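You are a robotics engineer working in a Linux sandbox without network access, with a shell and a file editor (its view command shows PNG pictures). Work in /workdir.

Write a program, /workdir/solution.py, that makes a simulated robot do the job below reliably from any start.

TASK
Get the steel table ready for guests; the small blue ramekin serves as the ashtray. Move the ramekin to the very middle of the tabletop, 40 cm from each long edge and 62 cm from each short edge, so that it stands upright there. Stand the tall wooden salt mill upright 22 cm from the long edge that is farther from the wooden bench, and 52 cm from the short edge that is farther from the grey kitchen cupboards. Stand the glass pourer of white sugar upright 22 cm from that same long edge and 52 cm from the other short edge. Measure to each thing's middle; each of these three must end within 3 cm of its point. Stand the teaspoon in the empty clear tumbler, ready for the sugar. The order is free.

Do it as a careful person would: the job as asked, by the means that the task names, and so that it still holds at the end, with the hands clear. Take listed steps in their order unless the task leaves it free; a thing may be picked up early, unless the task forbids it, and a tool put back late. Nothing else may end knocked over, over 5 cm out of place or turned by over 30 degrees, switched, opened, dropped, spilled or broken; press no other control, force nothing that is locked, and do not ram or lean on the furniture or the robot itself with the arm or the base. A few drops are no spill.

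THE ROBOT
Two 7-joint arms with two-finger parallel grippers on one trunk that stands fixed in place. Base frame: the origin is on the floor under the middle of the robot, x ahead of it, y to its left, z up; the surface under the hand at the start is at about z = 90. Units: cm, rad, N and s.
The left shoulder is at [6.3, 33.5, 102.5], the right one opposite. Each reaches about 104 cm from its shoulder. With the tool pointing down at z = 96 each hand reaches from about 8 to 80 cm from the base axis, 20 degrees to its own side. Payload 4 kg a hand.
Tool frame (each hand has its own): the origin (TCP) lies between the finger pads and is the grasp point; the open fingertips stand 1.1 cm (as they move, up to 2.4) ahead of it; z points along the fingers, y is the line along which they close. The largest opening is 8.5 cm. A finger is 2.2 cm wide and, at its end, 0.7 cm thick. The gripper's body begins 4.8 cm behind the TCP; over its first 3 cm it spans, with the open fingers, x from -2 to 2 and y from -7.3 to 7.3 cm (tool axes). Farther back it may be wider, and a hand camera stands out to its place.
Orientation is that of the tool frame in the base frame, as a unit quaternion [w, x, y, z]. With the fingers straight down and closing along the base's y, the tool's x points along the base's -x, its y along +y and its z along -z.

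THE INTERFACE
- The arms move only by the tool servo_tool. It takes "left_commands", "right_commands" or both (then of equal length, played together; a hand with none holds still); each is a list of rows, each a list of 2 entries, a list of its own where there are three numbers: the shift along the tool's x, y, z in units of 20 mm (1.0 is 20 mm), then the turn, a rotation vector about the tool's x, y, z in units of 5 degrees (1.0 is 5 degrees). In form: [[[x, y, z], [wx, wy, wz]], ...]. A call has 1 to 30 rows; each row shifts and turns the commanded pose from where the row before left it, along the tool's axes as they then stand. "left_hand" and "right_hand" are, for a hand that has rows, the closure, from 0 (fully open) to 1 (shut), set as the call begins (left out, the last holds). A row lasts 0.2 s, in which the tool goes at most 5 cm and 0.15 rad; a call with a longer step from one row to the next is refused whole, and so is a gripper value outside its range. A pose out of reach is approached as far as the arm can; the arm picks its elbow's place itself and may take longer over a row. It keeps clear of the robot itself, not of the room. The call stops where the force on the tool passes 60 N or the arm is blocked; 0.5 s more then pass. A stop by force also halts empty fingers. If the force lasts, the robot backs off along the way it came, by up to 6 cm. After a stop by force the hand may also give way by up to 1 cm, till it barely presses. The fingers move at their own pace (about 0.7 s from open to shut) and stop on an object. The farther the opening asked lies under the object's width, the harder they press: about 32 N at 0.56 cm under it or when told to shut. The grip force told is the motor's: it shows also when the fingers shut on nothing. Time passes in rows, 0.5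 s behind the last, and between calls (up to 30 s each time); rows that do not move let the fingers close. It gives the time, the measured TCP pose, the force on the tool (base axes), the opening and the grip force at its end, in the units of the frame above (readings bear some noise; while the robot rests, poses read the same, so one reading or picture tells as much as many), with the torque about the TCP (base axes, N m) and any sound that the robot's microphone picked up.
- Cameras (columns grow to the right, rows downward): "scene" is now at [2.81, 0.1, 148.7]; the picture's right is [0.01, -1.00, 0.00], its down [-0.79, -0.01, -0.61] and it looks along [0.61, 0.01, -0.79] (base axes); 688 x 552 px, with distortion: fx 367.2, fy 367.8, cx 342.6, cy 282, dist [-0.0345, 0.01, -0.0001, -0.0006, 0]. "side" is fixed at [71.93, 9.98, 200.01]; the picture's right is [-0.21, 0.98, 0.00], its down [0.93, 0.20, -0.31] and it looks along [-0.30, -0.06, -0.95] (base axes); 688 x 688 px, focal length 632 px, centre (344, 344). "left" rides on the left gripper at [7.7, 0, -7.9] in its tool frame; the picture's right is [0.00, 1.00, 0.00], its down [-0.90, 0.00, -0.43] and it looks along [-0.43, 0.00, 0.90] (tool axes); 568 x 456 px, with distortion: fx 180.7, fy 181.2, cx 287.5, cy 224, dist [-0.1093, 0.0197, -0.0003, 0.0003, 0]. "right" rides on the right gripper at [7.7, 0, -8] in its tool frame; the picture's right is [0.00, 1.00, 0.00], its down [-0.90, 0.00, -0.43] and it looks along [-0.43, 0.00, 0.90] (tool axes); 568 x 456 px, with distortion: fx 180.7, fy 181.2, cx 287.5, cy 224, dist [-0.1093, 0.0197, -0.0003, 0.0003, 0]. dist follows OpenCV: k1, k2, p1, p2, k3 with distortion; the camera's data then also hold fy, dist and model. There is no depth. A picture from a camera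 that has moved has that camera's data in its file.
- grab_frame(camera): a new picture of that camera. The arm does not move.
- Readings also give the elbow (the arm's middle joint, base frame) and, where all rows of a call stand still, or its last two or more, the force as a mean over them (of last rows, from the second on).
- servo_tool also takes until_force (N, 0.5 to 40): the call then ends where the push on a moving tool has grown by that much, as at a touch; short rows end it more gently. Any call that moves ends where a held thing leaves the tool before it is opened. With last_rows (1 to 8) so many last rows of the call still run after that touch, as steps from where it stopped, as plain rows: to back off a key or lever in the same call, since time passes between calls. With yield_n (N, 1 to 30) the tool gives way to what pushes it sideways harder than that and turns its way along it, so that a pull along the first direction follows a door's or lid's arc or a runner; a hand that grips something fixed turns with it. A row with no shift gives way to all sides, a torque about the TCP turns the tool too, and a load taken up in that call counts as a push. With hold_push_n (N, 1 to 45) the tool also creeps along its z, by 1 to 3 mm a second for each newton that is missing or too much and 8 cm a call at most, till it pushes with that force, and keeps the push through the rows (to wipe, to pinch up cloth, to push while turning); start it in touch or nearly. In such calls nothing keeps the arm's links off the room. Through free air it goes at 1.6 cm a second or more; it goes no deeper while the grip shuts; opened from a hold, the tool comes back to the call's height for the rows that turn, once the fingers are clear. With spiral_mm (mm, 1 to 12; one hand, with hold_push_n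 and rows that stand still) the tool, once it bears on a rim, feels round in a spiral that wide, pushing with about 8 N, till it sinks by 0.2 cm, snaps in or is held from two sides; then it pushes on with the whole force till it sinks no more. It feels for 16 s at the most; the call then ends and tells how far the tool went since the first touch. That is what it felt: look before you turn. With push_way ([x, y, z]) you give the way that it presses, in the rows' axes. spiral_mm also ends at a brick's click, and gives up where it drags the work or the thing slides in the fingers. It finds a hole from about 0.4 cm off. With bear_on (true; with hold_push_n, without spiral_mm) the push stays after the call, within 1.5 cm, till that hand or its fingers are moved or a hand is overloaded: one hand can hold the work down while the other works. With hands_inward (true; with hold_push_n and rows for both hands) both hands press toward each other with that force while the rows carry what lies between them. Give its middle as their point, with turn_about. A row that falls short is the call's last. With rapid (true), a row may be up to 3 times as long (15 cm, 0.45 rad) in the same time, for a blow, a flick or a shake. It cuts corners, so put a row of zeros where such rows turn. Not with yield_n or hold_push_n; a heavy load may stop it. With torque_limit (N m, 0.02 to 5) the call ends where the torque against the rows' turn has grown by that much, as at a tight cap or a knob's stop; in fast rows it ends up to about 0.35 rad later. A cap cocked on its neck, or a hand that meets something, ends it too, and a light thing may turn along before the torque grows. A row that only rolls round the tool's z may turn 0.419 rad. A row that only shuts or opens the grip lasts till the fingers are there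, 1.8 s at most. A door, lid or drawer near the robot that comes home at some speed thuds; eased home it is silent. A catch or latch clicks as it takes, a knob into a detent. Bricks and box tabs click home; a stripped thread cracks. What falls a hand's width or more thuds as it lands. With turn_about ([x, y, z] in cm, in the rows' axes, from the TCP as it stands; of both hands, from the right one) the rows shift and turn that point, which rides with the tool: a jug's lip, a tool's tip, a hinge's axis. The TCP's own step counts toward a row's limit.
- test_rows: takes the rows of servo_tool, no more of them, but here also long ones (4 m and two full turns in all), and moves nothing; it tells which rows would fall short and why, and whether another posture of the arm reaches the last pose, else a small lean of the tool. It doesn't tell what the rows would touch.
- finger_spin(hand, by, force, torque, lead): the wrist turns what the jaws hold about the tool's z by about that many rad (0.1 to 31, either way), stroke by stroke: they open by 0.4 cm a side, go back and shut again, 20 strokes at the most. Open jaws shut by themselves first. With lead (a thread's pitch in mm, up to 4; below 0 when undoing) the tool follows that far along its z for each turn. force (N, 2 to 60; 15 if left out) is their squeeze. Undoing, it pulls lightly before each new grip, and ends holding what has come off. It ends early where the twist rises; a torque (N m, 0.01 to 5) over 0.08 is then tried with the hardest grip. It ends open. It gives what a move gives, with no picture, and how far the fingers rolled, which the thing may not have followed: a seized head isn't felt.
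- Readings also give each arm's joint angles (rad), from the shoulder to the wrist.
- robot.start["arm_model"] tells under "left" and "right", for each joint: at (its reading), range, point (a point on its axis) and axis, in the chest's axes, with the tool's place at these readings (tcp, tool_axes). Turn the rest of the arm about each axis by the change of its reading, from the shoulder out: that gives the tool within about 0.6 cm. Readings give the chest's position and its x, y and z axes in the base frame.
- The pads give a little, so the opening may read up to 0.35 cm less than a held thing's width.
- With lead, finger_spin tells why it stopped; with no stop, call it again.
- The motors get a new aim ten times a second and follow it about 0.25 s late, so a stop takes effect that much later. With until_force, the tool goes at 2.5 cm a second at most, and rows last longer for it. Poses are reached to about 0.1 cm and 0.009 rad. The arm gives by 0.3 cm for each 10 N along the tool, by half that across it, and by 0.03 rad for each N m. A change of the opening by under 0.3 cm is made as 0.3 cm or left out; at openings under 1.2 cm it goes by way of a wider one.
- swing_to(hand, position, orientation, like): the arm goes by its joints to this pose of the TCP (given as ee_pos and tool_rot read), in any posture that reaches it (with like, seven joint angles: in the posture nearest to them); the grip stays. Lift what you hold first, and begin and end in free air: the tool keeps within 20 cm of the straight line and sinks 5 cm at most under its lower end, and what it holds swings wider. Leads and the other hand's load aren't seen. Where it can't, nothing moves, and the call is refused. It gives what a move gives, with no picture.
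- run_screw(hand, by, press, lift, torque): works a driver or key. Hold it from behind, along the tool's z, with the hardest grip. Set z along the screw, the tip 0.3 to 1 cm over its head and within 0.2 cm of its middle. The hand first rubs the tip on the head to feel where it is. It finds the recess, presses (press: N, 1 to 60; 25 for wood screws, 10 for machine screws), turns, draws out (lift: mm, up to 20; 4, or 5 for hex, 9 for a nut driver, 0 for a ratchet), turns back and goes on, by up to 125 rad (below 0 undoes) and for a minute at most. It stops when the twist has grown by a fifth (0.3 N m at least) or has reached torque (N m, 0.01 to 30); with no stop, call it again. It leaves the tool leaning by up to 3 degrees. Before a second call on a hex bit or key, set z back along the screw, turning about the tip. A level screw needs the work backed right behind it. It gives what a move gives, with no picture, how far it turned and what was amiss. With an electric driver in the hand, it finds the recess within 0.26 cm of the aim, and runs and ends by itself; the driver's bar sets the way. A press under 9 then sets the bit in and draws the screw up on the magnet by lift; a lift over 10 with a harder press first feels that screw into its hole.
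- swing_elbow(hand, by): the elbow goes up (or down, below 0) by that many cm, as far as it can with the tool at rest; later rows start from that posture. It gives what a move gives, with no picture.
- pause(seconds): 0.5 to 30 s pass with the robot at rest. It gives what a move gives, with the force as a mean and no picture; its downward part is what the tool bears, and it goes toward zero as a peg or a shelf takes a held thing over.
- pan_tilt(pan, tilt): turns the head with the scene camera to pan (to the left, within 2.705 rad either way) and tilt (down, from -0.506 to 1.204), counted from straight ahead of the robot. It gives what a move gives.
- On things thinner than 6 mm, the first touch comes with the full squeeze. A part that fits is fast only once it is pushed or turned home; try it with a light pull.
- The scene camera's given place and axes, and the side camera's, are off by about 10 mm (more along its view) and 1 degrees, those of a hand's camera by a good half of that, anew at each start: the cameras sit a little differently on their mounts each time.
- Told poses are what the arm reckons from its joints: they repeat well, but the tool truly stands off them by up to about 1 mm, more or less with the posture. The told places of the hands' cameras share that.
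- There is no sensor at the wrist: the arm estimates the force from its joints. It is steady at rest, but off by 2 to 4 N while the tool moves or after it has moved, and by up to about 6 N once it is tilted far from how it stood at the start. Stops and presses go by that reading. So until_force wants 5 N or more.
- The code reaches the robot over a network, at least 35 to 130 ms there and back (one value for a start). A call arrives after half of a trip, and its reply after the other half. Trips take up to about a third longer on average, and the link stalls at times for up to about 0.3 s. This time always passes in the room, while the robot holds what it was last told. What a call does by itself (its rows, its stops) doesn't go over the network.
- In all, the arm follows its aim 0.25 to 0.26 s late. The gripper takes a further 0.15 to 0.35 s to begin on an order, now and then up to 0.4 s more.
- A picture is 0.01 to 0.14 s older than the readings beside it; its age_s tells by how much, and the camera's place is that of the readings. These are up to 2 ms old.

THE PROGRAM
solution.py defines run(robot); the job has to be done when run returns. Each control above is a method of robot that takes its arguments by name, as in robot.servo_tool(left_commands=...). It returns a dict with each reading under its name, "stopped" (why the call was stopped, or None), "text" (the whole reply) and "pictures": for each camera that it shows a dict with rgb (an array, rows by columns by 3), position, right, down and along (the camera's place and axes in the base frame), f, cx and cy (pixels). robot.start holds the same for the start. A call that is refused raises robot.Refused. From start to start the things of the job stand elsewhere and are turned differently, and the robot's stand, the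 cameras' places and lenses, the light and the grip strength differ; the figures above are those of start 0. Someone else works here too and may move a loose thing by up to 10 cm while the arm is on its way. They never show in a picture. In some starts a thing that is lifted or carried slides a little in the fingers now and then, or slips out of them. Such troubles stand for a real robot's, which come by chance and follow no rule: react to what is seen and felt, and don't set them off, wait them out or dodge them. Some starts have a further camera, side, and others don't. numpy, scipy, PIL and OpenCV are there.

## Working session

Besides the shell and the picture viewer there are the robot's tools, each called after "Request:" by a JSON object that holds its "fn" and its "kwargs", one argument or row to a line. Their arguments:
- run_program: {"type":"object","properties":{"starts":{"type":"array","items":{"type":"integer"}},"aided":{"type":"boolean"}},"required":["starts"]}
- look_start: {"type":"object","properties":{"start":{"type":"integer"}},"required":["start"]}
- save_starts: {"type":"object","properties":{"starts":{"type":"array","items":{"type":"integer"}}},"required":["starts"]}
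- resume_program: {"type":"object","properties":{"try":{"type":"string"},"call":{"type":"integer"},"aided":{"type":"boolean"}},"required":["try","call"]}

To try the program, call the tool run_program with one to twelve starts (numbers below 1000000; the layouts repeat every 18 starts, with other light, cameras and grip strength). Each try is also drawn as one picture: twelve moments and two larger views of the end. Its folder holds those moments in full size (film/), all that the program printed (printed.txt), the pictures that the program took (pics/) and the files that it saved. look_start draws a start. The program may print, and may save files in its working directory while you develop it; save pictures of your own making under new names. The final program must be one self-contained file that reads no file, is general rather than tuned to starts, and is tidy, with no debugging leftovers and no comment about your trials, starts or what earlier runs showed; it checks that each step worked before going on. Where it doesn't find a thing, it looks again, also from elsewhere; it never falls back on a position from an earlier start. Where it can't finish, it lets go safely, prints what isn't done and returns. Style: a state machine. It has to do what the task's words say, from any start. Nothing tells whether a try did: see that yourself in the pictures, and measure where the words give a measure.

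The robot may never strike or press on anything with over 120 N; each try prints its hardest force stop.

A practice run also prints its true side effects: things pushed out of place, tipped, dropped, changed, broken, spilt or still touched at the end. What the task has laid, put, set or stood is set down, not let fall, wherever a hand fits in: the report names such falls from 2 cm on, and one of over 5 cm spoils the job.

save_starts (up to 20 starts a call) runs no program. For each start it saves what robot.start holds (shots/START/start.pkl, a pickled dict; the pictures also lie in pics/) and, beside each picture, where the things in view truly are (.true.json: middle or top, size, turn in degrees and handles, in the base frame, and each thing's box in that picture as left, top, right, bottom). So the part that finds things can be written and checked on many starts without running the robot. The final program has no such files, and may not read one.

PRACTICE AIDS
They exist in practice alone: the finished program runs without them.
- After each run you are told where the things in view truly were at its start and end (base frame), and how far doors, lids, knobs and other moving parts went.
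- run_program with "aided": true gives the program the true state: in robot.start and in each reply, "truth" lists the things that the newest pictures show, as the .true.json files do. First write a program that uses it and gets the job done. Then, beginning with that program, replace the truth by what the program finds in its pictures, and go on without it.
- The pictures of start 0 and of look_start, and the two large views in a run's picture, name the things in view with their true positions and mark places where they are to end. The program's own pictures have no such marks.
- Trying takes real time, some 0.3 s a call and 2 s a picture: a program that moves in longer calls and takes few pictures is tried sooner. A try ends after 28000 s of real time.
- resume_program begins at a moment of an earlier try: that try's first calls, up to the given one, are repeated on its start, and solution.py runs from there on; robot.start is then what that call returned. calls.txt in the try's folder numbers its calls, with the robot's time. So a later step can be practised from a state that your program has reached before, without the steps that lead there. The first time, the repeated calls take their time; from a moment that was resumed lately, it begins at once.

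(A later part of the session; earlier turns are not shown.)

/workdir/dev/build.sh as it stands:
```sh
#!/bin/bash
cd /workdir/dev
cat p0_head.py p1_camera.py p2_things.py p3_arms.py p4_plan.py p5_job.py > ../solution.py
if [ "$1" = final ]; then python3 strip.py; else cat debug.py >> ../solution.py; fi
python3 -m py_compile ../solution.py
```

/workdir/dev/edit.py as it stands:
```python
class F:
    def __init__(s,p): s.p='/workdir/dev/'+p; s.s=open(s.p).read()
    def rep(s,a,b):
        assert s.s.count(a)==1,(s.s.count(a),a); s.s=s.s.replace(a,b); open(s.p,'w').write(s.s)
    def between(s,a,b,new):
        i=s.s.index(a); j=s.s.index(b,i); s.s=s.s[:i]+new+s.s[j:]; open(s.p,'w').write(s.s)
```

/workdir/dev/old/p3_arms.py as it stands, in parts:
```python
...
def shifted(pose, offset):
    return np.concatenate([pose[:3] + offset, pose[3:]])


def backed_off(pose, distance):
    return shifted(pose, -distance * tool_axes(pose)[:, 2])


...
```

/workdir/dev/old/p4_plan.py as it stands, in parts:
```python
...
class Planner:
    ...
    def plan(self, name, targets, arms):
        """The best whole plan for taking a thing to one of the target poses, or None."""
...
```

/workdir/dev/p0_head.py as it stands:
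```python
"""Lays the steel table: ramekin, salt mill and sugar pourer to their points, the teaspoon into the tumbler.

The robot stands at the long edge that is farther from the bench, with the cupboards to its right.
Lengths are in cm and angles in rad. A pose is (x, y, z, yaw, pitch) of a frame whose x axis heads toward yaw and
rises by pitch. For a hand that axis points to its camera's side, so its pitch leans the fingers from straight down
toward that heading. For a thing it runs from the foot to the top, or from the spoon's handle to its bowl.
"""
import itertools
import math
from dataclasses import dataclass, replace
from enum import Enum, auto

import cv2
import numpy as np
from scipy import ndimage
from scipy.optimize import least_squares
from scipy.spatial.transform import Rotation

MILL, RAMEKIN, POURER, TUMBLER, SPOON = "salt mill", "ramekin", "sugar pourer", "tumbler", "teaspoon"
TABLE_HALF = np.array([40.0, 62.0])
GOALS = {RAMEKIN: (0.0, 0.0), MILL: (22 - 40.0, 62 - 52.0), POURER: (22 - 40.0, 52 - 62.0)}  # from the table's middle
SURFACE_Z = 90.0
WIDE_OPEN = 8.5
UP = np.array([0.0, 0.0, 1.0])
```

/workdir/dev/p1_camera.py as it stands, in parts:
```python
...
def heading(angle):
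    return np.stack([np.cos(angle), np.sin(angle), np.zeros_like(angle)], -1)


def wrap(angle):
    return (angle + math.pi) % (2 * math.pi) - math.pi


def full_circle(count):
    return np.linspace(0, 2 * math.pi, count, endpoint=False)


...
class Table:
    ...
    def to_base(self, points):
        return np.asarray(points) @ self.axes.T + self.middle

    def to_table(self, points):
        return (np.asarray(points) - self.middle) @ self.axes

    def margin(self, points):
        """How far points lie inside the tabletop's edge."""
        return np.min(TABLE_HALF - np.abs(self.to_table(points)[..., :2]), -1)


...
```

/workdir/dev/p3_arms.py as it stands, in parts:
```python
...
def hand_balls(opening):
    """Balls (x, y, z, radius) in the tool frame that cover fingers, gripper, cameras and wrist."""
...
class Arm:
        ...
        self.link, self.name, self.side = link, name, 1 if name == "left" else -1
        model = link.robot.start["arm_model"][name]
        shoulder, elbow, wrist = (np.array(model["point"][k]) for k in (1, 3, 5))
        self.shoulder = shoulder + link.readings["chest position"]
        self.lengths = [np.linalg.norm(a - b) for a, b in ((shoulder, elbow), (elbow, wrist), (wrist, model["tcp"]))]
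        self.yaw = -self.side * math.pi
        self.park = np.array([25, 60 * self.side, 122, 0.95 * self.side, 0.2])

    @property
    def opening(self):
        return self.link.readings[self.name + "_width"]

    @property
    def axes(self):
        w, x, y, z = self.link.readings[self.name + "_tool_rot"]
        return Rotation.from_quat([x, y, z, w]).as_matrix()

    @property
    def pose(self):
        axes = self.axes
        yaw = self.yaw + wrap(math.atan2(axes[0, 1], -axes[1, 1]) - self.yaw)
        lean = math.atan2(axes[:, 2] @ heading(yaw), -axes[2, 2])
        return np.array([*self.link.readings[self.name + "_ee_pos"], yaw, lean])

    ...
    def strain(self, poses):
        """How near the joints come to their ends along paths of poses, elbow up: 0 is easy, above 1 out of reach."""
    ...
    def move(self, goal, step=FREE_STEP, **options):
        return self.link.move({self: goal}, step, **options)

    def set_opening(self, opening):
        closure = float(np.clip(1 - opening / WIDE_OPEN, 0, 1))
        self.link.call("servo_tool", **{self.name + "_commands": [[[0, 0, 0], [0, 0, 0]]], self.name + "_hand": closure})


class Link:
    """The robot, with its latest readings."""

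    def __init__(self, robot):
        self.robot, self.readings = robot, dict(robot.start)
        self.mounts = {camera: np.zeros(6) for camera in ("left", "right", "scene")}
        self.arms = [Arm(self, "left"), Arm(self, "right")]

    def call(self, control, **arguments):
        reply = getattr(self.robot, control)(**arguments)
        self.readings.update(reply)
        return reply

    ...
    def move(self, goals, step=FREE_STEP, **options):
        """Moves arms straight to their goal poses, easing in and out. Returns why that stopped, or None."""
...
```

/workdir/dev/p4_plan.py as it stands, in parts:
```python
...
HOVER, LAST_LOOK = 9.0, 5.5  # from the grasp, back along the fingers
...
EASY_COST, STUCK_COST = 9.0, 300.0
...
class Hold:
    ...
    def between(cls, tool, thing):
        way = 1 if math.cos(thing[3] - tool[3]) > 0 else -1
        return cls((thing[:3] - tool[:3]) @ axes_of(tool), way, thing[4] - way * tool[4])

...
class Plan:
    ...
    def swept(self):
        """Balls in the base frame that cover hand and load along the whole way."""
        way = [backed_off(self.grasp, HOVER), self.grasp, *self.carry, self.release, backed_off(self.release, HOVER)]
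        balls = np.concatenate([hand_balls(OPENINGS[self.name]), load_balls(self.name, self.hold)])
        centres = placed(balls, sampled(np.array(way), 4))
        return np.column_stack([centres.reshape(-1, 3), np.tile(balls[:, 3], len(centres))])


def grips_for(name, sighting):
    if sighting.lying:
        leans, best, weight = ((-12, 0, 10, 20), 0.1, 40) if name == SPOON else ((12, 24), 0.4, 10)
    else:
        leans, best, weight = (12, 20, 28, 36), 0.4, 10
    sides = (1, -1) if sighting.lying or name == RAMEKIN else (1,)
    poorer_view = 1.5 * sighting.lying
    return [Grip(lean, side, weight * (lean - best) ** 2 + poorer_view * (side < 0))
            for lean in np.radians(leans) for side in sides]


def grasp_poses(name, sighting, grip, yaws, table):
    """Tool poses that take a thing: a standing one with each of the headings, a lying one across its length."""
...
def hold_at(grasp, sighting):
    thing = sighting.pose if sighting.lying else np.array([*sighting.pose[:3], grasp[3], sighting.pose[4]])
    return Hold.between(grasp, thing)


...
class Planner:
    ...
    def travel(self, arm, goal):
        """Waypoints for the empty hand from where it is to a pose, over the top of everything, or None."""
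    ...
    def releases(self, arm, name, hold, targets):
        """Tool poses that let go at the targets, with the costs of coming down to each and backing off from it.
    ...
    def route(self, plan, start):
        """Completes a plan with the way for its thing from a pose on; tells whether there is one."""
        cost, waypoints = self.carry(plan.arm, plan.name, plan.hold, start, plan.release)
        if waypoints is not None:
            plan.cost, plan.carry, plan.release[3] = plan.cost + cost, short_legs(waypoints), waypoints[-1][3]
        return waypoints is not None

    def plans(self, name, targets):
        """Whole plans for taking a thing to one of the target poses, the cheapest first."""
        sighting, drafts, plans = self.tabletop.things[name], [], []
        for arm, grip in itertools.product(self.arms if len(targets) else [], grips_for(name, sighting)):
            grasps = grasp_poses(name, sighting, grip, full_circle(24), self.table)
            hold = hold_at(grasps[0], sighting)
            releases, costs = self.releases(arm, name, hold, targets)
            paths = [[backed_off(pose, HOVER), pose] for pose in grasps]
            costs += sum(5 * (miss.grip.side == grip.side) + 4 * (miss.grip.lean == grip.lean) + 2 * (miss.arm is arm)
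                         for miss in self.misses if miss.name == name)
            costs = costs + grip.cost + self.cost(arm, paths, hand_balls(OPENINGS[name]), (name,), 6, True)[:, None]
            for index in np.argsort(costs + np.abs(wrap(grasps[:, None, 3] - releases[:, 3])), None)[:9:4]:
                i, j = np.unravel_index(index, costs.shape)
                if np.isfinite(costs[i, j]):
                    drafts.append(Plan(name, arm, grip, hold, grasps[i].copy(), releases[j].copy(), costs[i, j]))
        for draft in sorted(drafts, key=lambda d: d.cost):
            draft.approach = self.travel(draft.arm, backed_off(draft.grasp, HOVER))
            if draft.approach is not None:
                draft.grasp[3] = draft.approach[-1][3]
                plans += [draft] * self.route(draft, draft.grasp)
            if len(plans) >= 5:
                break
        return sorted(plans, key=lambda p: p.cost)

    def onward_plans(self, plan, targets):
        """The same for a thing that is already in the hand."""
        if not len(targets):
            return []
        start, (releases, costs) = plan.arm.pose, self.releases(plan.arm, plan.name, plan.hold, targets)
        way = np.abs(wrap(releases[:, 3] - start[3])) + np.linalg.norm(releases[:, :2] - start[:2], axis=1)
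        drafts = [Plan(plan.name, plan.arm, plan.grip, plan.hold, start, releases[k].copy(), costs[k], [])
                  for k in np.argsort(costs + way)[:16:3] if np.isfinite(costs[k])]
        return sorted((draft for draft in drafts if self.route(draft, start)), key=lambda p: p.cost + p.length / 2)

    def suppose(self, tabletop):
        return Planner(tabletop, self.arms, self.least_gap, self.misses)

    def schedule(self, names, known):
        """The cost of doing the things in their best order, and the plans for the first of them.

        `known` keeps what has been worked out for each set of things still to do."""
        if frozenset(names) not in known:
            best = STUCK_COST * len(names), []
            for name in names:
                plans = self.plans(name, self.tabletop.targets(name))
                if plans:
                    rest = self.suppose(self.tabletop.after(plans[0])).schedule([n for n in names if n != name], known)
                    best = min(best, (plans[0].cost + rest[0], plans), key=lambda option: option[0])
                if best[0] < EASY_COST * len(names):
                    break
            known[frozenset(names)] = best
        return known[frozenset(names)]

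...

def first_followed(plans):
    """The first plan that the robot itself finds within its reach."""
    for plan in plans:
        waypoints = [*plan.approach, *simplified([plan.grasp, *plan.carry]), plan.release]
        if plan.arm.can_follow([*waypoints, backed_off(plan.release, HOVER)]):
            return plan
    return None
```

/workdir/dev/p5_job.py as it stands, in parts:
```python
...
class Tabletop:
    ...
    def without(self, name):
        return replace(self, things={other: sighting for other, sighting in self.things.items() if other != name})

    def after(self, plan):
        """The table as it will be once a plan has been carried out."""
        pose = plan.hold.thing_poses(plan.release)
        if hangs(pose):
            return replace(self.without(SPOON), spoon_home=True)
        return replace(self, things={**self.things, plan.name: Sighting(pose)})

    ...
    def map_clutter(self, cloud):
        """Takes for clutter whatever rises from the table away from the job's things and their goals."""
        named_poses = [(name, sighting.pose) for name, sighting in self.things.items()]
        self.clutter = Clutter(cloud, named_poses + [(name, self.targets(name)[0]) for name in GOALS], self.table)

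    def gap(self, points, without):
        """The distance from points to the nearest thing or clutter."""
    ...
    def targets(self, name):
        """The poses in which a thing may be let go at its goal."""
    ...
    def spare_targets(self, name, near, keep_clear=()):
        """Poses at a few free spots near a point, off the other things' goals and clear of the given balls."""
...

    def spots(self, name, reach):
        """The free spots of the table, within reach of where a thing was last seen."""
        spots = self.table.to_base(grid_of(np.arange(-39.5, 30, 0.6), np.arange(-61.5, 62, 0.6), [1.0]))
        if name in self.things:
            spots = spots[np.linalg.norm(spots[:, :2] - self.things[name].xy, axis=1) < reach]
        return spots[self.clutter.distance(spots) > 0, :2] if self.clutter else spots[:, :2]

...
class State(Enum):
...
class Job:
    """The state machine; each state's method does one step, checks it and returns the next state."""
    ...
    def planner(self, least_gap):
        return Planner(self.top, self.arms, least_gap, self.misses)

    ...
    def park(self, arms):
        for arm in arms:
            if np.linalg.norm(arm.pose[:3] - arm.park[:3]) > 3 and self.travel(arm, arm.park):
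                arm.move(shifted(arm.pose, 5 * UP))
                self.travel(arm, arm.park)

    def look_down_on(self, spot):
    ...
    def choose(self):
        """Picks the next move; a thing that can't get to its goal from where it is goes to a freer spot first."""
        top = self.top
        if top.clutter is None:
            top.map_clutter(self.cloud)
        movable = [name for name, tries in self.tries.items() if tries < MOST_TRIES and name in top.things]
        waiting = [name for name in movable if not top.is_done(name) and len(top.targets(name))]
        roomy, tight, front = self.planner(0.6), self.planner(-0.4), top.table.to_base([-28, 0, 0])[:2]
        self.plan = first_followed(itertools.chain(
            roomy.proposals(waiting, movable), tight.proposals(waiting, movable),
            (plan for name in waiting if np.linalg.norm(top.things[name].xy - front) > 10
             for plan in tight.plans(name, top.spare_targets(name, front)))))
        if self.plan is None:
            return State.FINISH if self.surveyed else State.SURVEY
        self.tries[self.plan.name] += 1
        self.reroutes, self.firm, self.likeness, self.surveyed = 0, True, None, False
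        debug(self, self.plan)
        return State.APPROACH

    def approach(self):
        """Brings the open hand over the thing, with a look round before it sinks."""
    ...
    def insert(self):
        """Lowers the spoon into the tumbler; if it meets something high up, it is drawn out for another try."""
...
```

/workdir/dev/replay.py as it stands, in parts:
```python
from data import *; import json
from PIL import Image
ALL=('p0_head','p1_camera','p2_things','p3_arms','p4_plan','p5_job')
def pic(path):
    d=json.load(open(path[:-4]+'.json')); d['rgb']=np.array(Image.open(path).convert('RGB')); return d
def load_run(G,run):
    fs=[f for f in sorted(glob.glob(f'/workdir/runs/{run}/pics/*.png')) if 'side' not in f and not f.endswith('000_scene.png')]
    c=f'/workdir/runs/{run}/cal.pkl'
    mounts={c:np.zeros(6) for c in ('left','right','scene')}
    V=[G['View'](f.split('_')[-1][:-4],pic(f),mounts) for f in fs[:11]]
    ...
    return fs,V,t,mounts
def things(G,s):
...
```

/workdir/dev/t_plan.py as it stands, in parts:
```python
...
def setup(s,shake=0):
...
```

Request:
{"fn": "run_program", "kwargs": {
  "starts": [61,63]
}}

```text
start 61: the program ran to its end; ended at 262 s after 178 calls; force stops 0; side effects: none; picture: runs/011_start61/film.png
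truly, at the start (base frame, cm): ramekin middle [46.0, 7.8, 92.3], turned 9.0 degrees; steel table top [65.0, -5.0, 90.0], turned -90.0 degrees; salt mill middle [43.9, -22.5, 99.0], turned -48.0 degrees; sugar pourer middle [35.4, 30.0, 96.7], turned 107.0 degrees; teaspoon middle [41.2, -3.6, 90.7], turned 0.0 degrees; tumbler middle [29.8, -33.6, 94.6], turned 167.0 degrees; basil sprig middle [56.2, 31.3, 99.7], turned -111.0 degrees; basil sprig middle [52.0, 37.6, 98.9], turned -85.0 degrees; basil sprig middle [62.7, 34.4, 98.6], turned -92.0 degrees; basil sprig middle [55.3, 40.4, 99.9], turned -103.0 degrees; serving spoon middle [68.1, 19.9, 95.5], turned -87.0 degrees; flour bowl middle [68.5, 15.4, 94.0], turned -90.0 degrees; wide glass middle [57.5, 36.6, 95.0], turned -90.0 degrees
truly, at the end (base frame, cm): ramekin middle [65.5, -4.1, 92.3], turned 3.0 degrees; steel table top [65.0, -5.0, 90.0], turned -90.0 degrees; salt mill middle [47.3, 5.4, 99.0], turned -48.0 degrees; sugar pourer middle [47.4, -14.4, 96.7], turned 107.0 degrees; teaspoon middle [30.8, -34.4, 96.7], turned 137.0 degrees; tumbler middle [29.8, -33.6, 94.6], turned 167.0 degrees; basil sprig middle [55.3, 40.4, 99.9], turned -103.0 degrees; basil sprig middle [52.0, 37.6, 98.9], turned -85.0 degrees
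truly, parts that move: kitchen scale tare button slides from 0 (shut) to 2 (open) mm: -0 at the start, -0 to -0 on the way, -0 at the end
The table is ready.

start 63: the program ran to its end; ended at 238 s after 167 calls; force stops 0; side effects: none; picture: runs/011_start63/film.png
truly, at the start (base frame, cm): ramekin middle [39.6, 18.1, 92.3], turned -26.0 degrees; steel table top [70.0, -5.0, 90.0], turned -90.0 degrees; salt mill middle [53.5, -14.7, 99.0], turned -67.0 degrees; sugar pourer middle [41.7, 32.1, 96.7], turned -177.0 degrees; teaspoon middle [35.2, -1.3, 90.7], turned 38.0 degrees; tumbler middle [40.7, -44.4, 94.6], turned -75.0 degrees; basil sprig middle [61.2, 31.3, 99.7], turned -111.0 degrees; basil sprig middle [57.0, 37.6, 98.9], turned -85.0 degrees; basil sprig middle [60.3, 40.4, 99.9], turned -103.0 degrees; basil sprig middle [67.7, 34.4, 98.6], turned -92.0 degrees; wide glass middle [62.5, 36.6, 95.0], turned -90.0 degrees; serving spoon middle [73.1, 19.9, 95.5], turned -87.0 degrees; dough ball middle [75.0, -23.0, 91.7]
truly, at the end (base frame, cm): ramekin middle [70.4, -4.4, 92.3], turned -49.0 degrees; steel table top [70.0, -5.0, 90.0], turned -90.0 degrees; salt mill middle [52.2, 5.2, 99.0], turned -67.0 degrees; sugar pourer middle [52.3, -14.6, 96.7], turned -177.0 degrees; teaspoon middle [40.2, -45.6, 96.8], turned 77.0 degrees; tumbler middle [40.7, -44.4, 94.6], turned -75.0 degrees; basil sprig middle [60.3, 40.4, 99.9], turned -103.0 degrees
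truly, parts that move: kitchen scale tare button slides from 0 (shut) to 2 (open) mm: -0 at the start, -0 to -0 on the way, -0 at the end
The table is ready.
```

```bash
cd /workdir && grep -hE "\| J|test " runs/011_start61/log.txt runs/011_start63/log.txt | sed -E 's/ +/ /g' | cut -c1-260; grep -n "test_rows" runs/010_start63/calls.txt | tr '\n' ' '; cat > solution.py <<'E'
def run(robot):
    s=robot.start
    for k in s:
        if 'joint' in k or 'elbow' in k or 'ee_pos' in k: print(k,s[k])
    print(s['text'][:900])
E
```

```text
 18.4 #16 State.CHOOSE | J [-0.09 -0.14 0.71 1.42 0.12 1.63 -0.12] [-0.23 -0.13 0.61 1.41 0.1 1.63 -0.1 ]
 18.4 #16 test right every row is in reach 
 43.2 #20 State.AIM | J [-0.09 -0.14 0.71 1.42 0.12 1.63 -0.12] [ 0.44 0.3 -0.53 1.67 0.33 1.13 -1.09]
 46.6 #25 State.LET_GO | J [-0.09 -0.14 0.71 1.42 0.12 1.63 -0.12] [ 0.43 0.33 -0.51 1.76 0.35 1.01 -1.09]
 57.8 #31 State.CHOOSE | J [-0.09 -0.14 0.71 1.42 0.12 1.63 -0.12] [-0.22 -0.12 0.62 1.41 0.09 1.63 -0.08]
 57.8 #31 test left left hand would fall short: row 18 (row 18: the arm would meet the robot's body; short by 2.1 cm and 0.0 rad; another posture of the arm reaches the last pose) 
 57.8 #31 test left every row is in reach 
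 80.4 #36 State.AIM | J [ 0.87 0.39 -0.09 1.55 0.37 1.02 2.04] [-0.22 -0.12 0.62 1.42 0.09 1.63 -0.08]
 112.6 #61 State.LET_GO | J [ 1.69 0.66 0.54 1.39 0.11 0.52 -0.65] [-0.22 -0.12 0.62 1.42 0.09 1.63 -0.08]
 128.6 #69 State.CHOOSE | J [ 0.88 -0.53 0.96 1.43 0.61 1.84 -0.69] [-0.22 -0.12 0.62 1.42 0.09 1.63 -0.08]
 128.6 #69 test right every row is in reach 
 137.9 #73 State.AIM | J [ 0.88 -0.53 0.96 1.43 0.61 1.84 -0.69] [ 0.43 0.41 -0.3 1.49 -0. 0.94 0.36]
 158.8 #94 State.LET_GO | J [ 0.88 -0.53 0.96 1.43 0.61 1.84 -0.69] [ 0.17 0.81 -0.27 1.05 -0.04 1.04 0.73]
 174.3 #102 State.CHOOSE | J [ 0.88 -0.53 0.96 1.43 0.61 1.84 -0.69] [-0.55 -0.1 0.35 1.41 0.04 1.62 -0.04]
 174.3 #102 test right every row is in reach 
 179.0 #103 State.AIM | J [ 0.88 -0.53 0.96 1.43 0.61 1.84 -0.69] [-0.11 -0.07 -0.57 1.71 0.21 1.23 -0.77]
 202.2 #127 State.LET_GO | J [ 0.88 -0.53 0.96 1.43 0.61 1.84 -0.69] [ 0.59 0.59 -0.63 1.23 0.69 1.39 -1.5 ]
 213.3 #133 State.CHOOSE | J [ 0.88 -0.53 0.96 1.43 0.61 1.84 -0.69] [-0.29 -0.12 0.56 1.41 0.09 1.63 -0.08]
 213.3 #133 test right every row is in reach 
 223.3 #138 State.AIM | J [ 0.88 -0.53 0.96 1.43 0.61 1.84 -0.69] [ 1.03 0.69 -0.69 0.98 0.85 1.35 -1.11]
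 249.3 #165 State.LET_GO | J [ 0.88 -0.53 0.96 1.43 0.61 1.84 -0.69] [-0.28 0.14 -0.74 2.01 0.11 0.53 0.02]
 261.6 #172 State.CHOOSE | J [ 0.88 -0.53 0.96 1.43 0.61 1.84 -0.69] [-0.9 -0.09 0.06 1.4 0. 1.63 0.01]
 19.1 #16 State.CHOOSE | J [-0.26 -0.12 0.59 1.42 0.09 1.63 -0.08] [ 1.32 0.15 2.52 1.42 -0.13 1.64 0.22]
 19.1 #16 test right every row is in reach 
 45.4 #21 State.AIM | J [-0.26 -0.12 0.59 1.42 0.09 1.63 -0.08] [ 1.97 0.61 1.75 1.87 -0.7 1.29 0.59]
 79.5 #49 State.LET_GO | J [-0.26 -0.12 0.59 1.42 0.09 1.63 -0.08] [ 2.77 -0.64 2.22 1.86 1. 1.8 0.4 ]
 95.9 #57 State.CHOOSE | J [-0.26 -0.12 0.59 1.42 0.09 1.63 -0.08] [ 1.25 0.15 2.47 1.42 -0.14 1.65 0.24]
 95.9 #57 test right every row is in reach 
 108.1 #62 State.AIM | J [-0.26 -0.12 0.59 1.42 0.09 1.63 -0.08] [ 1.61 0.71 1.33 1.45 -1.02 1.41 1.3 ]
 135.8 #89 State.LET_GO | J [-0.26 -0.12 0.59 1.42 0.09 1.63 -0.08] [ 0.85 0.98 1.21 1.13 -1.22 1.41 1.24]
 151.9 #97 State.CHOOSE | J [-0.26 -0.12 0.59 1.42 0.09 1.63 -0.08] [ 0.97 0.22 2.31 1.42 -0.24 1.67 0.33]
 151.9 #97 test right every row is in reach 
 157.9 #98 State.AIM | J [-0.26 -0.12 0.59 1.42 0.09 1.63 -0.08] [ 1.34 0.56 1.76 1.53 -0.83 1.49 0.89]
 180.6 #119 State.LET_GO | J [-0.26 -0.12 0.59 1.42 0.09 1.63 -0.08] [ 1.42 0.86 1.56 1.35 -1.04 1.4 0.5 ]
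 190.8 #124 State.CHOOSE | J [-0.26 -0.12 0.59 1.42 0.09 1.63 -0.08] [ 1.34 0.14 2.54 1.41 -0.13 1.65 0.22]
 190.8 #124 test left every row is in reach 
 197.6 #128 State.AIM | J [ 0.15 -0.2 0.23 1.96 -0.08 1.05 0.37] [ 1.34 0.15 2.54 1.42 -0.13 1.65 0.22]
 227.9 #158 State.LET_GO | J [ 0.8 0.7 -0.2 1.05 0.38 1.15 -0.79] [ 1.34 0.15 2.54 1.42 -0.13 1.65 0.22]
 238.2 #163 State.CHOOSE | J [ 0.21 -0.19 0.91 1.41 0.2 1.66 -0.21] [ 1.34 0.15 2.54 1.42 -0.13 1.65 0.22]
17:17 39.6 s test_rows 38:38 78.7 s test_rows 80:80 143.8 s test_rows 121:121 200.1 s test_rows 144:144 226.1 s test_rows 145:145 226.2 s test_rows 146:146 226.3 s test_rows 147:147 226.5 s test_rows 148:148 226.7 s test_rows 149:149 226.8 s test_rows 150:150 226.9 s test_rows 151:151 227.0 s test_rows 152:152 227.3 s test_rows 163:163 247.5 s test_rows 189:189 283.5 s test_rows 
```

Request:
{"fn": "resume_program", "kwargs": {
  "try": "010_start63",
  "call": 141
}}

```text
start 63: the program ran to its end; ended at 225 s after 0 calls; force stops 0; side effects: salt mill is still touched; picture: runs/012_start63/film.png
truly, at the start (base frame, cm): ramekin middle [39.6, 18.1, 92.3], turned -26.0 degrees; steel table top [70.0, -5.0, 90.0], turned -90.0 degrees; salt mill middle [53.5, -14.7, 99.0], turned -67.0 degrees; sugar pourer middle [41.7, 32.1, 96.7], turned -177.0 degrees; teaspoon middle [35.2, -1.3, 90.7], turned 38.0 degrees; tumbler middle [40.7, -44.4, 94.6], turned -75.0 degrees; basil sprig middle [61.2, 31.3, 99.7], turned -111.0 degrees; basil sprig middle [57.0, 37.6, 98.9], turned -85.0 degrees; basil sprig middle [60.3, 40.4, 99.9], turned -103.0 degrees; basil sprig middle [67.7, 34.4, 98.6], turned -92.0 degrees; wide glass middle [62.5, 36.6, 95.0], turned -90.0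 degrees; serving spoon middle [73.1, 19.9, 95.5], turned -87.0 degrees; dough ball middle [75.0, -23.0, 91.7]
truly, at the end (base frame, cm): ramekin middle [70.4, -4.3, 92.3], turned -33.0 degrees; steel table top [70.0, -5.0, 90.0], turned -90.0 degrees; salt mill middle [52.6, 3.5, 102.5], turned -68.0 degrees; sugar pourer middle [41.7, 32.1, 96.7], turned -177.0 degrees; teaspoon middle [40.6, -45.7, 96.7], turned 85.0 degrees; tumbler middle [40.7, -44.4, 94.6], turned -75.0 degrees; flour bowl middle [73.5, 15.4, 94.0], turned -90.0 degrees; basil sprig middle [61.2, 31.3, 99.7], turned -111.0 degrees; serving spoon middle [73.1, 19.9, 95.5], turned -87.0 degrees; basil sprig middle [67.7, 34.4, 98.6], turned -92.0 degrees; basil sprig middle [57.0, 37.6, 98.9], turned -85.0 degrees; wide glass middle [62.5, 36.6, 95.0], turned -90.0 degrees; dough ball middle [75.0, -23.0, 91.7]; basil sprig middle [60.3, 40.4, 99.9], turned -103.0 degrees; kitchen scale tare button middle [89.4, 2.5, 91.9], slid to -0.0 (shut 0.0, open 0.2); basil sprig middle [67.3, 39.3, 99.5], turned -92.0 degrees
truly, parts that move: kitchen scale tare button slides from 0 (shut) to 2 (open) mm: -0 at the start, -0 to -0 on the way, -0 at the end
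left_ee_pos [25.02, 59.94, 122.18]
left_joint angles [0.033, -0.162, 0.792, 1.414, 0.155, 1.642, -0.155]
left_elbow [-0.4, 33.89, 144.11]
right_ee_pos [52.63, 3.5, 107.64]
right_joint angles [3.06, -0.895, 1.655, 1.114, 0.757, 1.473, 0.478]
right_elbow [38.39, -34.4, 129.31]
right joints allow a turn about the tool's z of [3.491, -2.618]
time: 225.2
left_ee_pos: [25.02, 59.94, 122.18]
left_tool_rot: [-0.047, 0.885, 0.454, 0.088]
left_wrist_force: [-1.1, -0.1, 0.6]
left_moment: [0.0, -0.2, 0.0]
left_width: 8.51
left_gripper_force: 0.1
left_joint angles: [0.033, -0.162, 0.792, 1.414, 0.155, 1.642, -0.155]
left_elbow: [-0.4, 33.89, 144.11]
right_ee_pos: [52.63, 3.5, 107.64]
right_tool_rot: [-0.124, 0.698, 0.694, 0.126]
right_wrist_force: [1.6, 0.2, -1.9]
right_moment: [-0.02, 0.14, 0.38]
right_width: 4.75
right_gripper_force: 32.0
right_joint angles: [3.06, -0.895, 1.655, 1.114, 0.757, 1.473, 0.478]
right_elbow: [38.39, -34.4, 129.31]
right hand out of reach, approached as far as the arm can: row 7 (row 7: joint 1 at its end (1 is at the shoulder); short by 1.0 cm and 0.0 rad)
right joints allow a turn about the tool's z of: [3.491, -2.618]
chest position: [0.01, -0.01, 102.48]
chest axes: [[1.0, 0.0, 0.0], [0.0, 1.0, 0.0],
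```

```bash
cd /workdir && cat > solution.py <<'E'
import numpy as np
def run(robot):
    s=robot.start
    for a in ('right','left'):
        j=np.array(s[a+'_joint angles']); print(a,j,s[a+'_elbow'],s[a+'_ee_pos'])
        r=robot.swing_to(hand=a,position=list(s[a+'_ee_pos']),orientation=list(s[a+'_tool_rot']),like=(j*[0,0,0,1,0,1,1]).tolist())
        print(r['time'],r['stopped'],r[a+'_joint angles'],r[a+'_elbow'],r[a+'_ee_pos'])
        print(r['text'][-400:])
E
sed -n 14,18p runs/011_start63/calls.txt
```

```text
14 19.1 s pan_tilt
15 19.3 s grab_frame
16 29.3 s grab_frame
17 36.9 s test_rows
18 40.0 s servo_tool
```

Request:
{"fn": "resume_program", "kwargs": {
  "try": "011_start63",
  "call": 16
}}

```text
start 63: the program ran to its end; ended at 37 s after 2 calls; force stops 0; side effects: none; picture: runs/013_start63/film.png
truly, at the start (base frame, cm): ramekin middle [39.6, 18.1, 92.3], turned -26.0 degrees; steel table top [70.0, -5.0, 90.0], turned -90.0 degrees; salt mill middle [53.5, -14.7, 99.0], turned -67.0 degrees; sugar pourer middle [41.7, 32.1, 96.7], turned -177.0 degrees; teaspoon middle [35.2, -1.3, 90.7], turned 38.0 degrees; tumbler middle [40.7, -44.4, 94.6], turned -75.0 degrees; basil sprig middle [61.2, 31.3, 99.7], turned -111.0 degrees; basil sprig middle [57.0, 37.6, 98.9], turned -85.0 degrees; basil sprig middle [60.3, 40.4, 99.9], turned -103.0 degrees; basil sprig middle [67.7, 34.4, 98.6], turned -92.0 degrees; wide glass middle [62.5, 36.6, 95.0], turned -90.0 degrees; serving spoon middle [73.1, 19.9, 95.5], turned -87.0 degrees; dough ball middle [75.0, -23.0, 91.7]
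truly, at the end (base frame, cm): ramekin middle [39.6, 18.1, 92.3], turned -26.0 degrees; steel table top [70.0, -5.0, 90.0], turned -90.0 degrees; salt mill middle [53.5, -14.7, 99.0], turned -67.0 degrees; sugar pourer middle [41.7, 32.1, 96.7], turned -177.0 degrees; teaspoon middle [35.2, -1.3, 90.7], turned 38.0 degrees; tumbler middle [40.7, -44.4, 94.6], turned -75.0 degrees; basil sprig middle [60.3, 40.4, 99.9], turned -103.0 degrees; basil sprig middle [57.0, 37.6, 98.9], turned -85.0 degrees
right [ 1.316  0.15   2.517  1.424 -0.131  1.639  0.222] [9.29, -27.0, 144.01] [24.9, -60.0, 121.96]
35.4 None [-0.414, -0.112, 0.459, 1.414, 0.072, 1.628, -0.066] [1.71, -31.78, 144.31] [24.89, -60.04, 121.98]
right_tool_rot: [0.049, 0.884, -0.457, 0.087]
right_wrist_force: [0.0, -1.2, 0.1]
right_moment: [0.2, -0.01, -0.01]
right_width: 8.51
right_gripper_force: 0.1
right_joint angles: [-0.414, -0.112, 0.459, 1.414, 0.072, 1.628, -0.066]
right_elbow: [1.71, -31.78, 144.31]
chest position: [0.01, -0.01, 102.48]
chest axes: [[1.0, 0.0, 0.0], [0.0, 1.0, 0.0], [0.0, 0.0, 1.0]]
head pan, tilt: [0.002, 0.901]
left [-0.257 -0.124  0.595  1.415  0.086  1.627 -0.077] [1.2, 32.39, 144.31] [25.08, 60.08, 121.96]
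36.8 None [-0.422, -0.108, 0.463, 1.414, 0.058, 1.625, -0.047] [1.9, 31.81, 144.31] [25.07, 60.09, 121.96]
ight_tool_rot: [0.049, 0.884, -0.457, 0.087]
right_wrist_force: [-0.2, 0.2, 0.5]
right_moment: [0.06, -0.01, -0.04]
right_width: 8.51
right_gripper_force: 0.0
right_joint angles: [-0.414, -0.112, 0.461, 1.414, 0.072, 1.628, -0.066]
right_elbow: [1.71, -31.78, 144.31]
chest position: [0.01, -0.01, 102.48]
chest axes: [[1.0, 0.0, 0.0], [0.0, 1.0, 0.0], [0.0, 0.0, 1.0]]
head pan, tilt: [0.002, 0.901]
```

```bash
cd /workdir/dev && python3 - <<'E'
from edit import F
f=F('p3_arms.py')
f.rep('''    def set_opening(self, opening):
        closure = float(np.clip(1 - opening / WIDE_OPEN, 0, 1))
        self.link.call("servo_tool", **{self.name + "_commands": [[[0, 0, 0], [0, 0, 0]]], self.name + "_hand": closure})
''','''    def set_opening(self, opening):
        closure, still = float(np.clip(1 - opening / WIDE_OPEN, 0, 1)), [[[0, 0, 0], [0, 0, 0]]]
        self.link.call("servo_tool", **{self.name + "_commands": still, self.name + "_hand": closure})

    def unwind(self):
        """Turns the shoulder's joints back if they have wound up against each other; the hand keeps its pose."""
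        joints, place, turn = (np.array(self.link.readings[f"{self.name}_{reading}"])
                               for reading in ("joint angles", "ee_pos", "tool_rot"))
        if max(abs(joints[0]), abs(joints[2])) > 1.3:
            with contextlib.suppress(self.link.robot.Refused):
                self.link.call("swing_to", hand=self.name, position=place.tolist(), orientation=turn.tolist(),
                               like=(joints * [0, 0, 0, 1, 0, 1, 1]).tolist())
''')
f.rep('''    @property
    def axes(self):''','''    @property
    def parked(self):
        return np.linalg.norm(self.pose[:3] - self.park[:3]) < 3

    @property
    def axes(self):''')
f=F('p0_head.py')
f.rep("import itertools\n","import contextlib\nimport itertools\n")
f=F('p5_job.py')
f.rep('''            if np.linalg.norm(arm.pose[:3] - arm.park[:3]) > 3 and self.travel(arm, arm.park):
                arm.move(shifted(arm.pose, 5 * UP))
                self.travel(arm, arm.park)
''','''            if not arm.parked and self.travel(arm, arm.park):
                arm.move(shifted(arm.pose, 5 * UP))
                self.travel(arm, arm.park)
            if arm.parked:
                arm.unwind()
''')
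f=F('p4_plan.py')
f.rep('''        """Whole plans for taking a thing to one of the target poses, the cheapest first."""
        sighting, drafts, plans = self.tabletop.things[name], [], []
''','''        """Yields whole plans for taking a thing to one of the target poses, the cheaper ones first."""
        sighting, drafts = self.tabletop.things[name], []
''')
f.between('''        for draft in sorted(drafts, key=lambda d: d.cost):''','''    def onward_plans''','''        finished = filter(self.complete, sorted(drafts, key=lambda d: d.cost))
        while batch := list(itertools.islice(finished, 5)):
            yield from sorted(batch, key=lambda p: p.cost)

''')
f.rep('''    def plans(self, name, targets):''','''    def complete(self, plan):
        """Completes a plan with the empty hand's way to the thing as well; tells whether there are both."""
        plan.approach = self.travel(plan.arm, backed_off(plan.grasp, HOVER))
        if plan.approach is None:
            return False
        plan.grasp[3] = plan.approach[-1][3]
        return self.route(plan, plan.grasp)

    def plans(self, name, targets):''')
f.between('''    def schedule(self, names, known):''','''def first_followed''','''    def best_plan(self, name):
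        return next(self.plans(name, self.tabletop.targets(name)), None)

    def schedule(self, names, known):
        """The cost of doing the things in their best order, and that order.

        `known` keeps what has been worked out for each set of things still to do."""
        if frozenset(names) not in known:
            best = STUCK_COST * len(names), names
            for name in names:
                if plan := self.best_plan(name):
                    rest = [other for other in names if other != name]
                    cost, order = self.suppose(self.tabletop.after(plan)).schedule(rest, known)
                    best = min(best, (plan.cost + cost, [name, *order]))
                if best[0] < EASY_COST * len(names):
                    break
            known[frozenset(names)] = best
        return known[frozenset(names)]

    def proposals(self, names, movable):
        """Plans for the next move: a thing to its goal or else, where all are stuck, another out of the way."""
        top = self.tabletop
        for name in self.schedule(names, {})[1]:
            yield from self.plans(name, top.targets(name))
        for name, other in itertools.product([name for name in names if not self.best_plan(name)], movable):
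            if other != name and (freed := self.suppose(top.without(other)).best_plan(name)):
                yield from self.plans(other, top.spare_targets(other, top.things[other].xy, freed.swept()))


''')
E
./build.sh; python3 --version; (timeout 560 python3 t_plan.py "range(36,48)" > /tmp/p1.txt & timeout 560 python3 t_plan.py "range(48,60)" 2 > /tmp/p2.txt; wait); cat /tmp/p1.txt /tmp/p2.txt
```

```text
Python 3.13.15
36 tea r10/1 up19 c10 | ram r20/1 up3 c11 | sal r20/1 up3 c0 | sug l20/1 up3 c1  7
37 tea r10/1 up19 c11 | ram l12/1 up3 c14 | sal r20/1 up3 c0 | sug l36/1 up3 c7  7
38 tea r10/1 up19 c9 | ram r28/1 up3 c13 | sal r20/1 up3 c1 | sug l28/1 up3 c3  7
39 ram r28/1 up4 c25 | sal l28/1 up4 c6 | tea r0/-1 up19 c14 | sug r20/1 up4 c1  10
40 tea r10/1 up19 c9 | ram r20/1 up3 c15 | sal l20/1 up3 c2 | sug l20/1 up3 c1  6
41 sug l20/1 up3 c7 | ram l28/1 up3 c23 | tea r10/1 up19 c11 | sal l28/1 up3 c1  34
42 tea r10/1 up19 c10 | ram r20/1 up3 c16 | sal r20/1 up3 c0 | sug l20/1 up3 c5  8
43 tea r10/1 up19 c12 | ram r20/1 up3 c8 | sal r20/1 up3 c0 | sug r20/1 up3 c2  8
44 tea r10/1 up19 c11 | ram l12/1 up3 c14 | sal l20/1 up3 c8 | sug l20/1 up3 c1  8
45 tea r10/1 up19 c10 | ram r12/1 up3 c16 | sal r20/1 up3 c0 | sug l20/1 up3 c1  7
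46 tea r10/1 up19 c10 | ram r20/1 up3 c15 | sal l20/1 up3 c1 | sug l20/1 up3 c3  7
47 tea r10/1 up19 c15 | ram r12/1 up3 c13 | sal l20/1 up3 c1 | sug r20/1 up3 c1  7
48 tea r10/1 up19 c12 | sug l20/1 up3 c0 | ram r28/1 up3 c20 | sal r24/1 up12 c12  41
49 tea r10/1 up19 c11 | ram r20/1 up3 c15 | sal r24/1 up12 c11 | sug r28/1 up3 c1  37
50 tea r0/-1 up19 c13 | ram r20/1 up3 c15 | sal r24/1 up12 c11 | sug l20/1 up3 c9  30
51 tea r10/1 up19 c10 | sug r20/1 up3 c0 | ram r28/1 up3 c11 STUCK ['salt mill'] 14
52 ram r20/1 up3 c12 | tea r10/1 up19 c11 | sug l20/1 up3 c0 STUCK ['salt mill'] 15
53 tea r0/1 up19 c11 | ram r28/1 up7 c31 | sug r36/1 up7 c45 STUCK ['salt mill'] 12
54 ram r20/1 up3 c14 | tea r10/1 up19 c10 | sal r24/-1 up12 c14 | sug l20/1 up3 c1  31
55 ram l12/-1 up4 c15 | sal r24/1 up12 c14 | tea r10/1 up19 c9 | sug l36/1 up4 c7  13
56 ram r36/-1 up3 c12 | tea r10/1 up19 c10 | sal r12/-1 up12 c14 | sug l28/1 up3 c3  13
57 ram r28/1 up7 c27 | sug*SPARE l20/1 up3 c0 STUCK ['teaspoon', 'salt mill', 'sugar pourer'] 102
58 tea r10/1 up19 c9 | sug l20/1 up3 c25 | ram*SPARE l20/1 up3 c0 | ram*SPARE l20/1 up4 c0 | ram*SPARE l20/-1 up4 c0 | ram*SPARE l20/-1 up4 c0 | ram*SPARE l20/-1 up4 c0 | ram*SPARE l20/-1 up4 c0 | ram*SPARE l20/-1 up4 c0 | ram*SPARE l20/-1 up4 c0 | ram*SPARE l20/-1 up4 c0 | ram*SPARE l20/-1 up4 c0 STUCK ['ramekin', 'salt mill'] 165
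59 sug l20/1 up3 c7 | ram l28/1 up3 c17 | tea r10/1 up19 c11 | sal l24/1 up12 c14  50
```

```bash
cd /workdir/dev && cat > /tmp/st.py <<'E'
import sys; sys.path.insert(0,'/workdir/dev'); import os; os.chdir('/workdir/dev')
from t_plan import *
for s in (51,52,53,57,58):
    job=setup(s,2); top=job.top
    print(s,top.table.middle,{n[:3]:top.table.to_table(v.pose[:3])[:2] for n,v in top.things.items()},np.degrees(top.things[MILL].pose[3]))
    for n in (SPOON,RAMEKIN,POURER): top.things.pop(n)
    P=job.planner(0.6); sg=top.things[MILL]
    for arm in job.arms:
        for grip in grips_for(MILL,sg):
            g=grasp_poses(MILL,sg,grip,full_circle(24),top.table); hold=hold_at(g[0],sg)
            rel,c=P.releases(arm,MILL,hold,top.targets(MILL))
            gc=P.cost(arm,[[backed_off(p,HOVER),p] for p in g],hand_balls(8.5),(MILL,),6,True)
            print('  ',arm.name,round(np.degrees(grip.lean)),grip.side,'grasp',gc,'strain',arm.strain(g[:,None]),'release',np.sort(c)[:3], 'travel',P.travel(arm,backed_off(g[0],HOVER)) is not None)
    print(P.best_plan(MILL) is not None)
E
python3 /tmp/st.py
```

```text
51 [75.3 -4.9 89.9] {'sal': array([-27.5, -37.1]), 'ram': array([-34.8,  36.4]), 'sug': array([-19.7,  20.8]), 'tum': array([-19.3, -32.9]), 'tea': array([-30.6,  15.2])} 323.69416548129806
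   left 12 1 grasp [inf] strain [4.8] release [0.4 0.5 0.6] travel False
   left 12 -1 grasp [inf] strain [4.8] release [0.3 0.6 1.8] travel False
   left 24 1 grasp [inf] strain [5.7] release [0. 0. 0.] travel False
   left 24 -1 grasp [inf] strain [5.7] release [0.  0.  0.2] travel False
   right 12 1 grasp [inf] strain [0.8] release [0.4 0.4 0.4] travel True
   right 12 -1 grasp [inf] strain [0.] release [0.  0.  0.4] travel True
   right 24 1 grasp [inf] strain [0.9] release [0. 0. 0.] travel False
   right 24 -1 grasp [inf] strain [0.] release [0. 0. 0.] travel False
False
52 [70.2  0.3 89.9] {'sal': array([-28.6, -32.8]), 'ram': array([-15.9,  10.3]), 'sug': array([-30.1,  37. ]), 'tum': array([-24.5, -32.7]), 'tea': array([-25.1,  -1.5])} 227.6100690431604
   left 12 1 grasp [inf] strain [2.4] release [0.4 0.4 0.4] travel False
   left 12 -1 grasp [inf] strain [2.4] release [0.7 1.7 2.6] travel False
   left 24 1 grasp [inf] strain [2.7] release [0. 0. 0.] travel False
   left 24 -1 grasp [inf] strain [2.7] release [0.2 0.4 0.6] travel False
   right 12 1 grasp [inf] strain [0.] release [0.4 0.4 0.5] travel True
   right 12 -1 grasp [inf] strain [0.] release [0.1 0.2 0.3] travel True
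   right 24 1 grasp [inf] strain [0.] release [0. 0. 0.] travel True
   right 24 -1 grasp [inf] strain [0.] release [0. 0. 0.] travel True
False
53 [75.1  0.  89.9] {'sal': array([-16.1,  -2.9]), 'ram': array([-32.6,  27.2]), 'sug': array([-15.5,  19.1]), 'tum': array([-14.6, -49.3]), 'tea': array([-30.6,  12.8])} 372.4685571292006
   left 12 1 grasp [inf] strain [1.2] release [0.4 0.4 0.4] travel False
   left 12 -1 grasp [inf] strain [1.2] release [0.4 1.2 1.5] travel False
   left 24 1 grasp [inf] strain [1.8] release [0. 0. 0.] travel False
   left 24 -1 grasp [inf] strain [1.8] release [0.  0.2 0.2] travel False
   right 12 1 grasp [inf] strain [1.] release [0.4 0.4 0.4] travel False
   right 12 -1 grasp [inf] strain [1.] release [0.  0.  0.1] travel False
   right 24 1 grasp [inf] strain [1.9] release [0. 0. 0.] travel False
   right 24 -1 grasp [inf] strain [1.9] release [0. 0. 0.] travel False
False
57 [75.2 -4.8 89.9] {'sal': array([-14.8,  -3.6]), 'ram': array([-16.7,  11.5]), 'sug': array([-35.,  24.]), 'tum': array([-31.4, -51.2]), 'tea': array([-15.7,  -0.6])} 291.0997632665406
   left 12 1 grasp [inf] strain [2.1] release [0.4 0.5 0.7] travel False
   left 12 -1 grasp [inf] strain [2.1] release [0.3 0.6 1.8] travel False
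   left 24 1 grasp [inf] strain [2.8] release [0. 0. 0.] travel False
   left 24 -1 grasp [inf] strain [2.8] release [0.  0.  0.3] travel False
   right 12 1 grasp [0.1] strain [0.] release [0.4 0.4 0.4] travel True
   right 12 -1 grasp [0.1] strain [0.] release [0.  0.  0.4] travel True
   right 24 1 grasp [0.1] strain [0.] release [0. 0. 0.] travel True
   right 24 -1 grasp [0.2] strain [0.] release [0. 0. 0.] travel True
True
58 [70.1  5.1 89.9] {'sal': array([-5.7, -3.5]), 'ram': array([-21.3,  16.6]), 'sug': array([-31.6,  31.6]), 'tum': array([-14.4, -45.5]), 'tea': array([-29.1,  -3.9])} 209.7876571467297
   left 12 1 grasp [inf] strain [0.] release [0.4 0.4 0.4] travel True
   left 12 -1 grasp [inf] strain [0.] release [1.3 1.9 2.4] travel True
   left 24 1 grasp [inf] strain [0.] release [0. 0. 0.] travel True
   left 24 -1 grasp [inf] strain [0.] release [0.4 0.5 0.7] travel True
   right 12 1 grasp [inf] strain [0.] release [0.4 0.4 0.5] travel True
   right 12 -1 grasp [inf] strain [1.2] release [0.  0.  0.3] travel False
   right 24 1 grasp [inf] strain [0.] release [0. 0. 0.] travel True
   right 24 -1 grasp [inf] strain [1.2] release [0. 0. 0.] travel False
False
```

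```bash
cd /workdir/dev && python3 - <<'E'
from edit import F
f=F('p4_plan.py')
f.rep("else ((12, 24), 0.4, 10)","else ((0, 12, 24), 0.4, 10)")
f=F('p5_job.py')
f.rep('''        roomy, tight, front = self.planner(0.6), self.planner(-0.4), top.table.to_base([-28, 0, 0])[:2]
        self.plan = first_followed(itertools.chain(
            roomy.proposals(waiting, movable), tight.proposals(waiting, movable),
            (plan for name in waiting if np.linalg.norm(top.things[name].xy - front) > 10
             for plan in tight.plans(name, top.spare_targets(name, front)))))
''','''        roomy, tight = self.planner(0.6), self.planner(-0.4)
        self.plan = first_followed(itertools.chain(
            roomy.proposals(waiting, movable), tight.proposals(waiting, movable),
            (plan for name in waiting for plan in tight.plans(name, top.handier_targets(name)))))
''')
f.rep('''    def spots(self, name, reach):''','''    def handier_targets(self, name):
        """Spare poses that bring a thing well toward the middle of the robot's edge, or a toppled one upright."""
        front, sighting = self.table.to_base([-28, 0, 0])[:2], self.things[name]
        if sighting.lying and name != SPOON:
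            return self.spare_targets(name, sighting.xy)
        targets = self.spare_targets(name, front)
        return targets[np.linalg.norm(targets[:, :2] - front, axis=1) < np.linalg.norm(sighting.xy - front) - 8]

    def spots(self, name, reach):''')
E
./build.sh; cat > topple.py <<'E'


_choose = Job.choose
def _topple(self):
    Job.choose = _choose
    top = self.top; top.map_clutter(self.cloud); xy = top.things[MILL].xy; arm = self.arms[1]; best = None
    for a in full_circle(24):
        h = heading(a); base = np.append(xy, top.table.z + 3)
        line = base + np.outer(np.arange(3, 26, 2), h)
        back = base + 12 * UP - np.outer(np.arange(4, 12, 2), h)
        room = min(top.gap(line, (MILL,)).min(), top.table.margin(line).min(), top.gap(back, (MILL,)).min() + 3)
        if best is None or room > best[0]: best = room, a
    h = heading(best[1]); yaw = arm.pose[3] + wrap(0.8 - arm.pose[3])
    p = np.array([*(xy - 7 * h[:2]), top.table.z + 15.5, yaw, 0.2])
    print("topple", best)
    self.travel(arm, shifted(p, 9 * UP)); arm.set_opening(0); arm.move(p, 1.0)
    arm.move(shifted(arm.pose, 10.5 * h), 0.6); arm.move(shifted(arm.pose, 8 * UP)); arm.set_opening(8.5)
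    return State.SURVEY
Job.choose = _topple
E
cat topple.py >> ../solution.py
```

```text
(no output)
```

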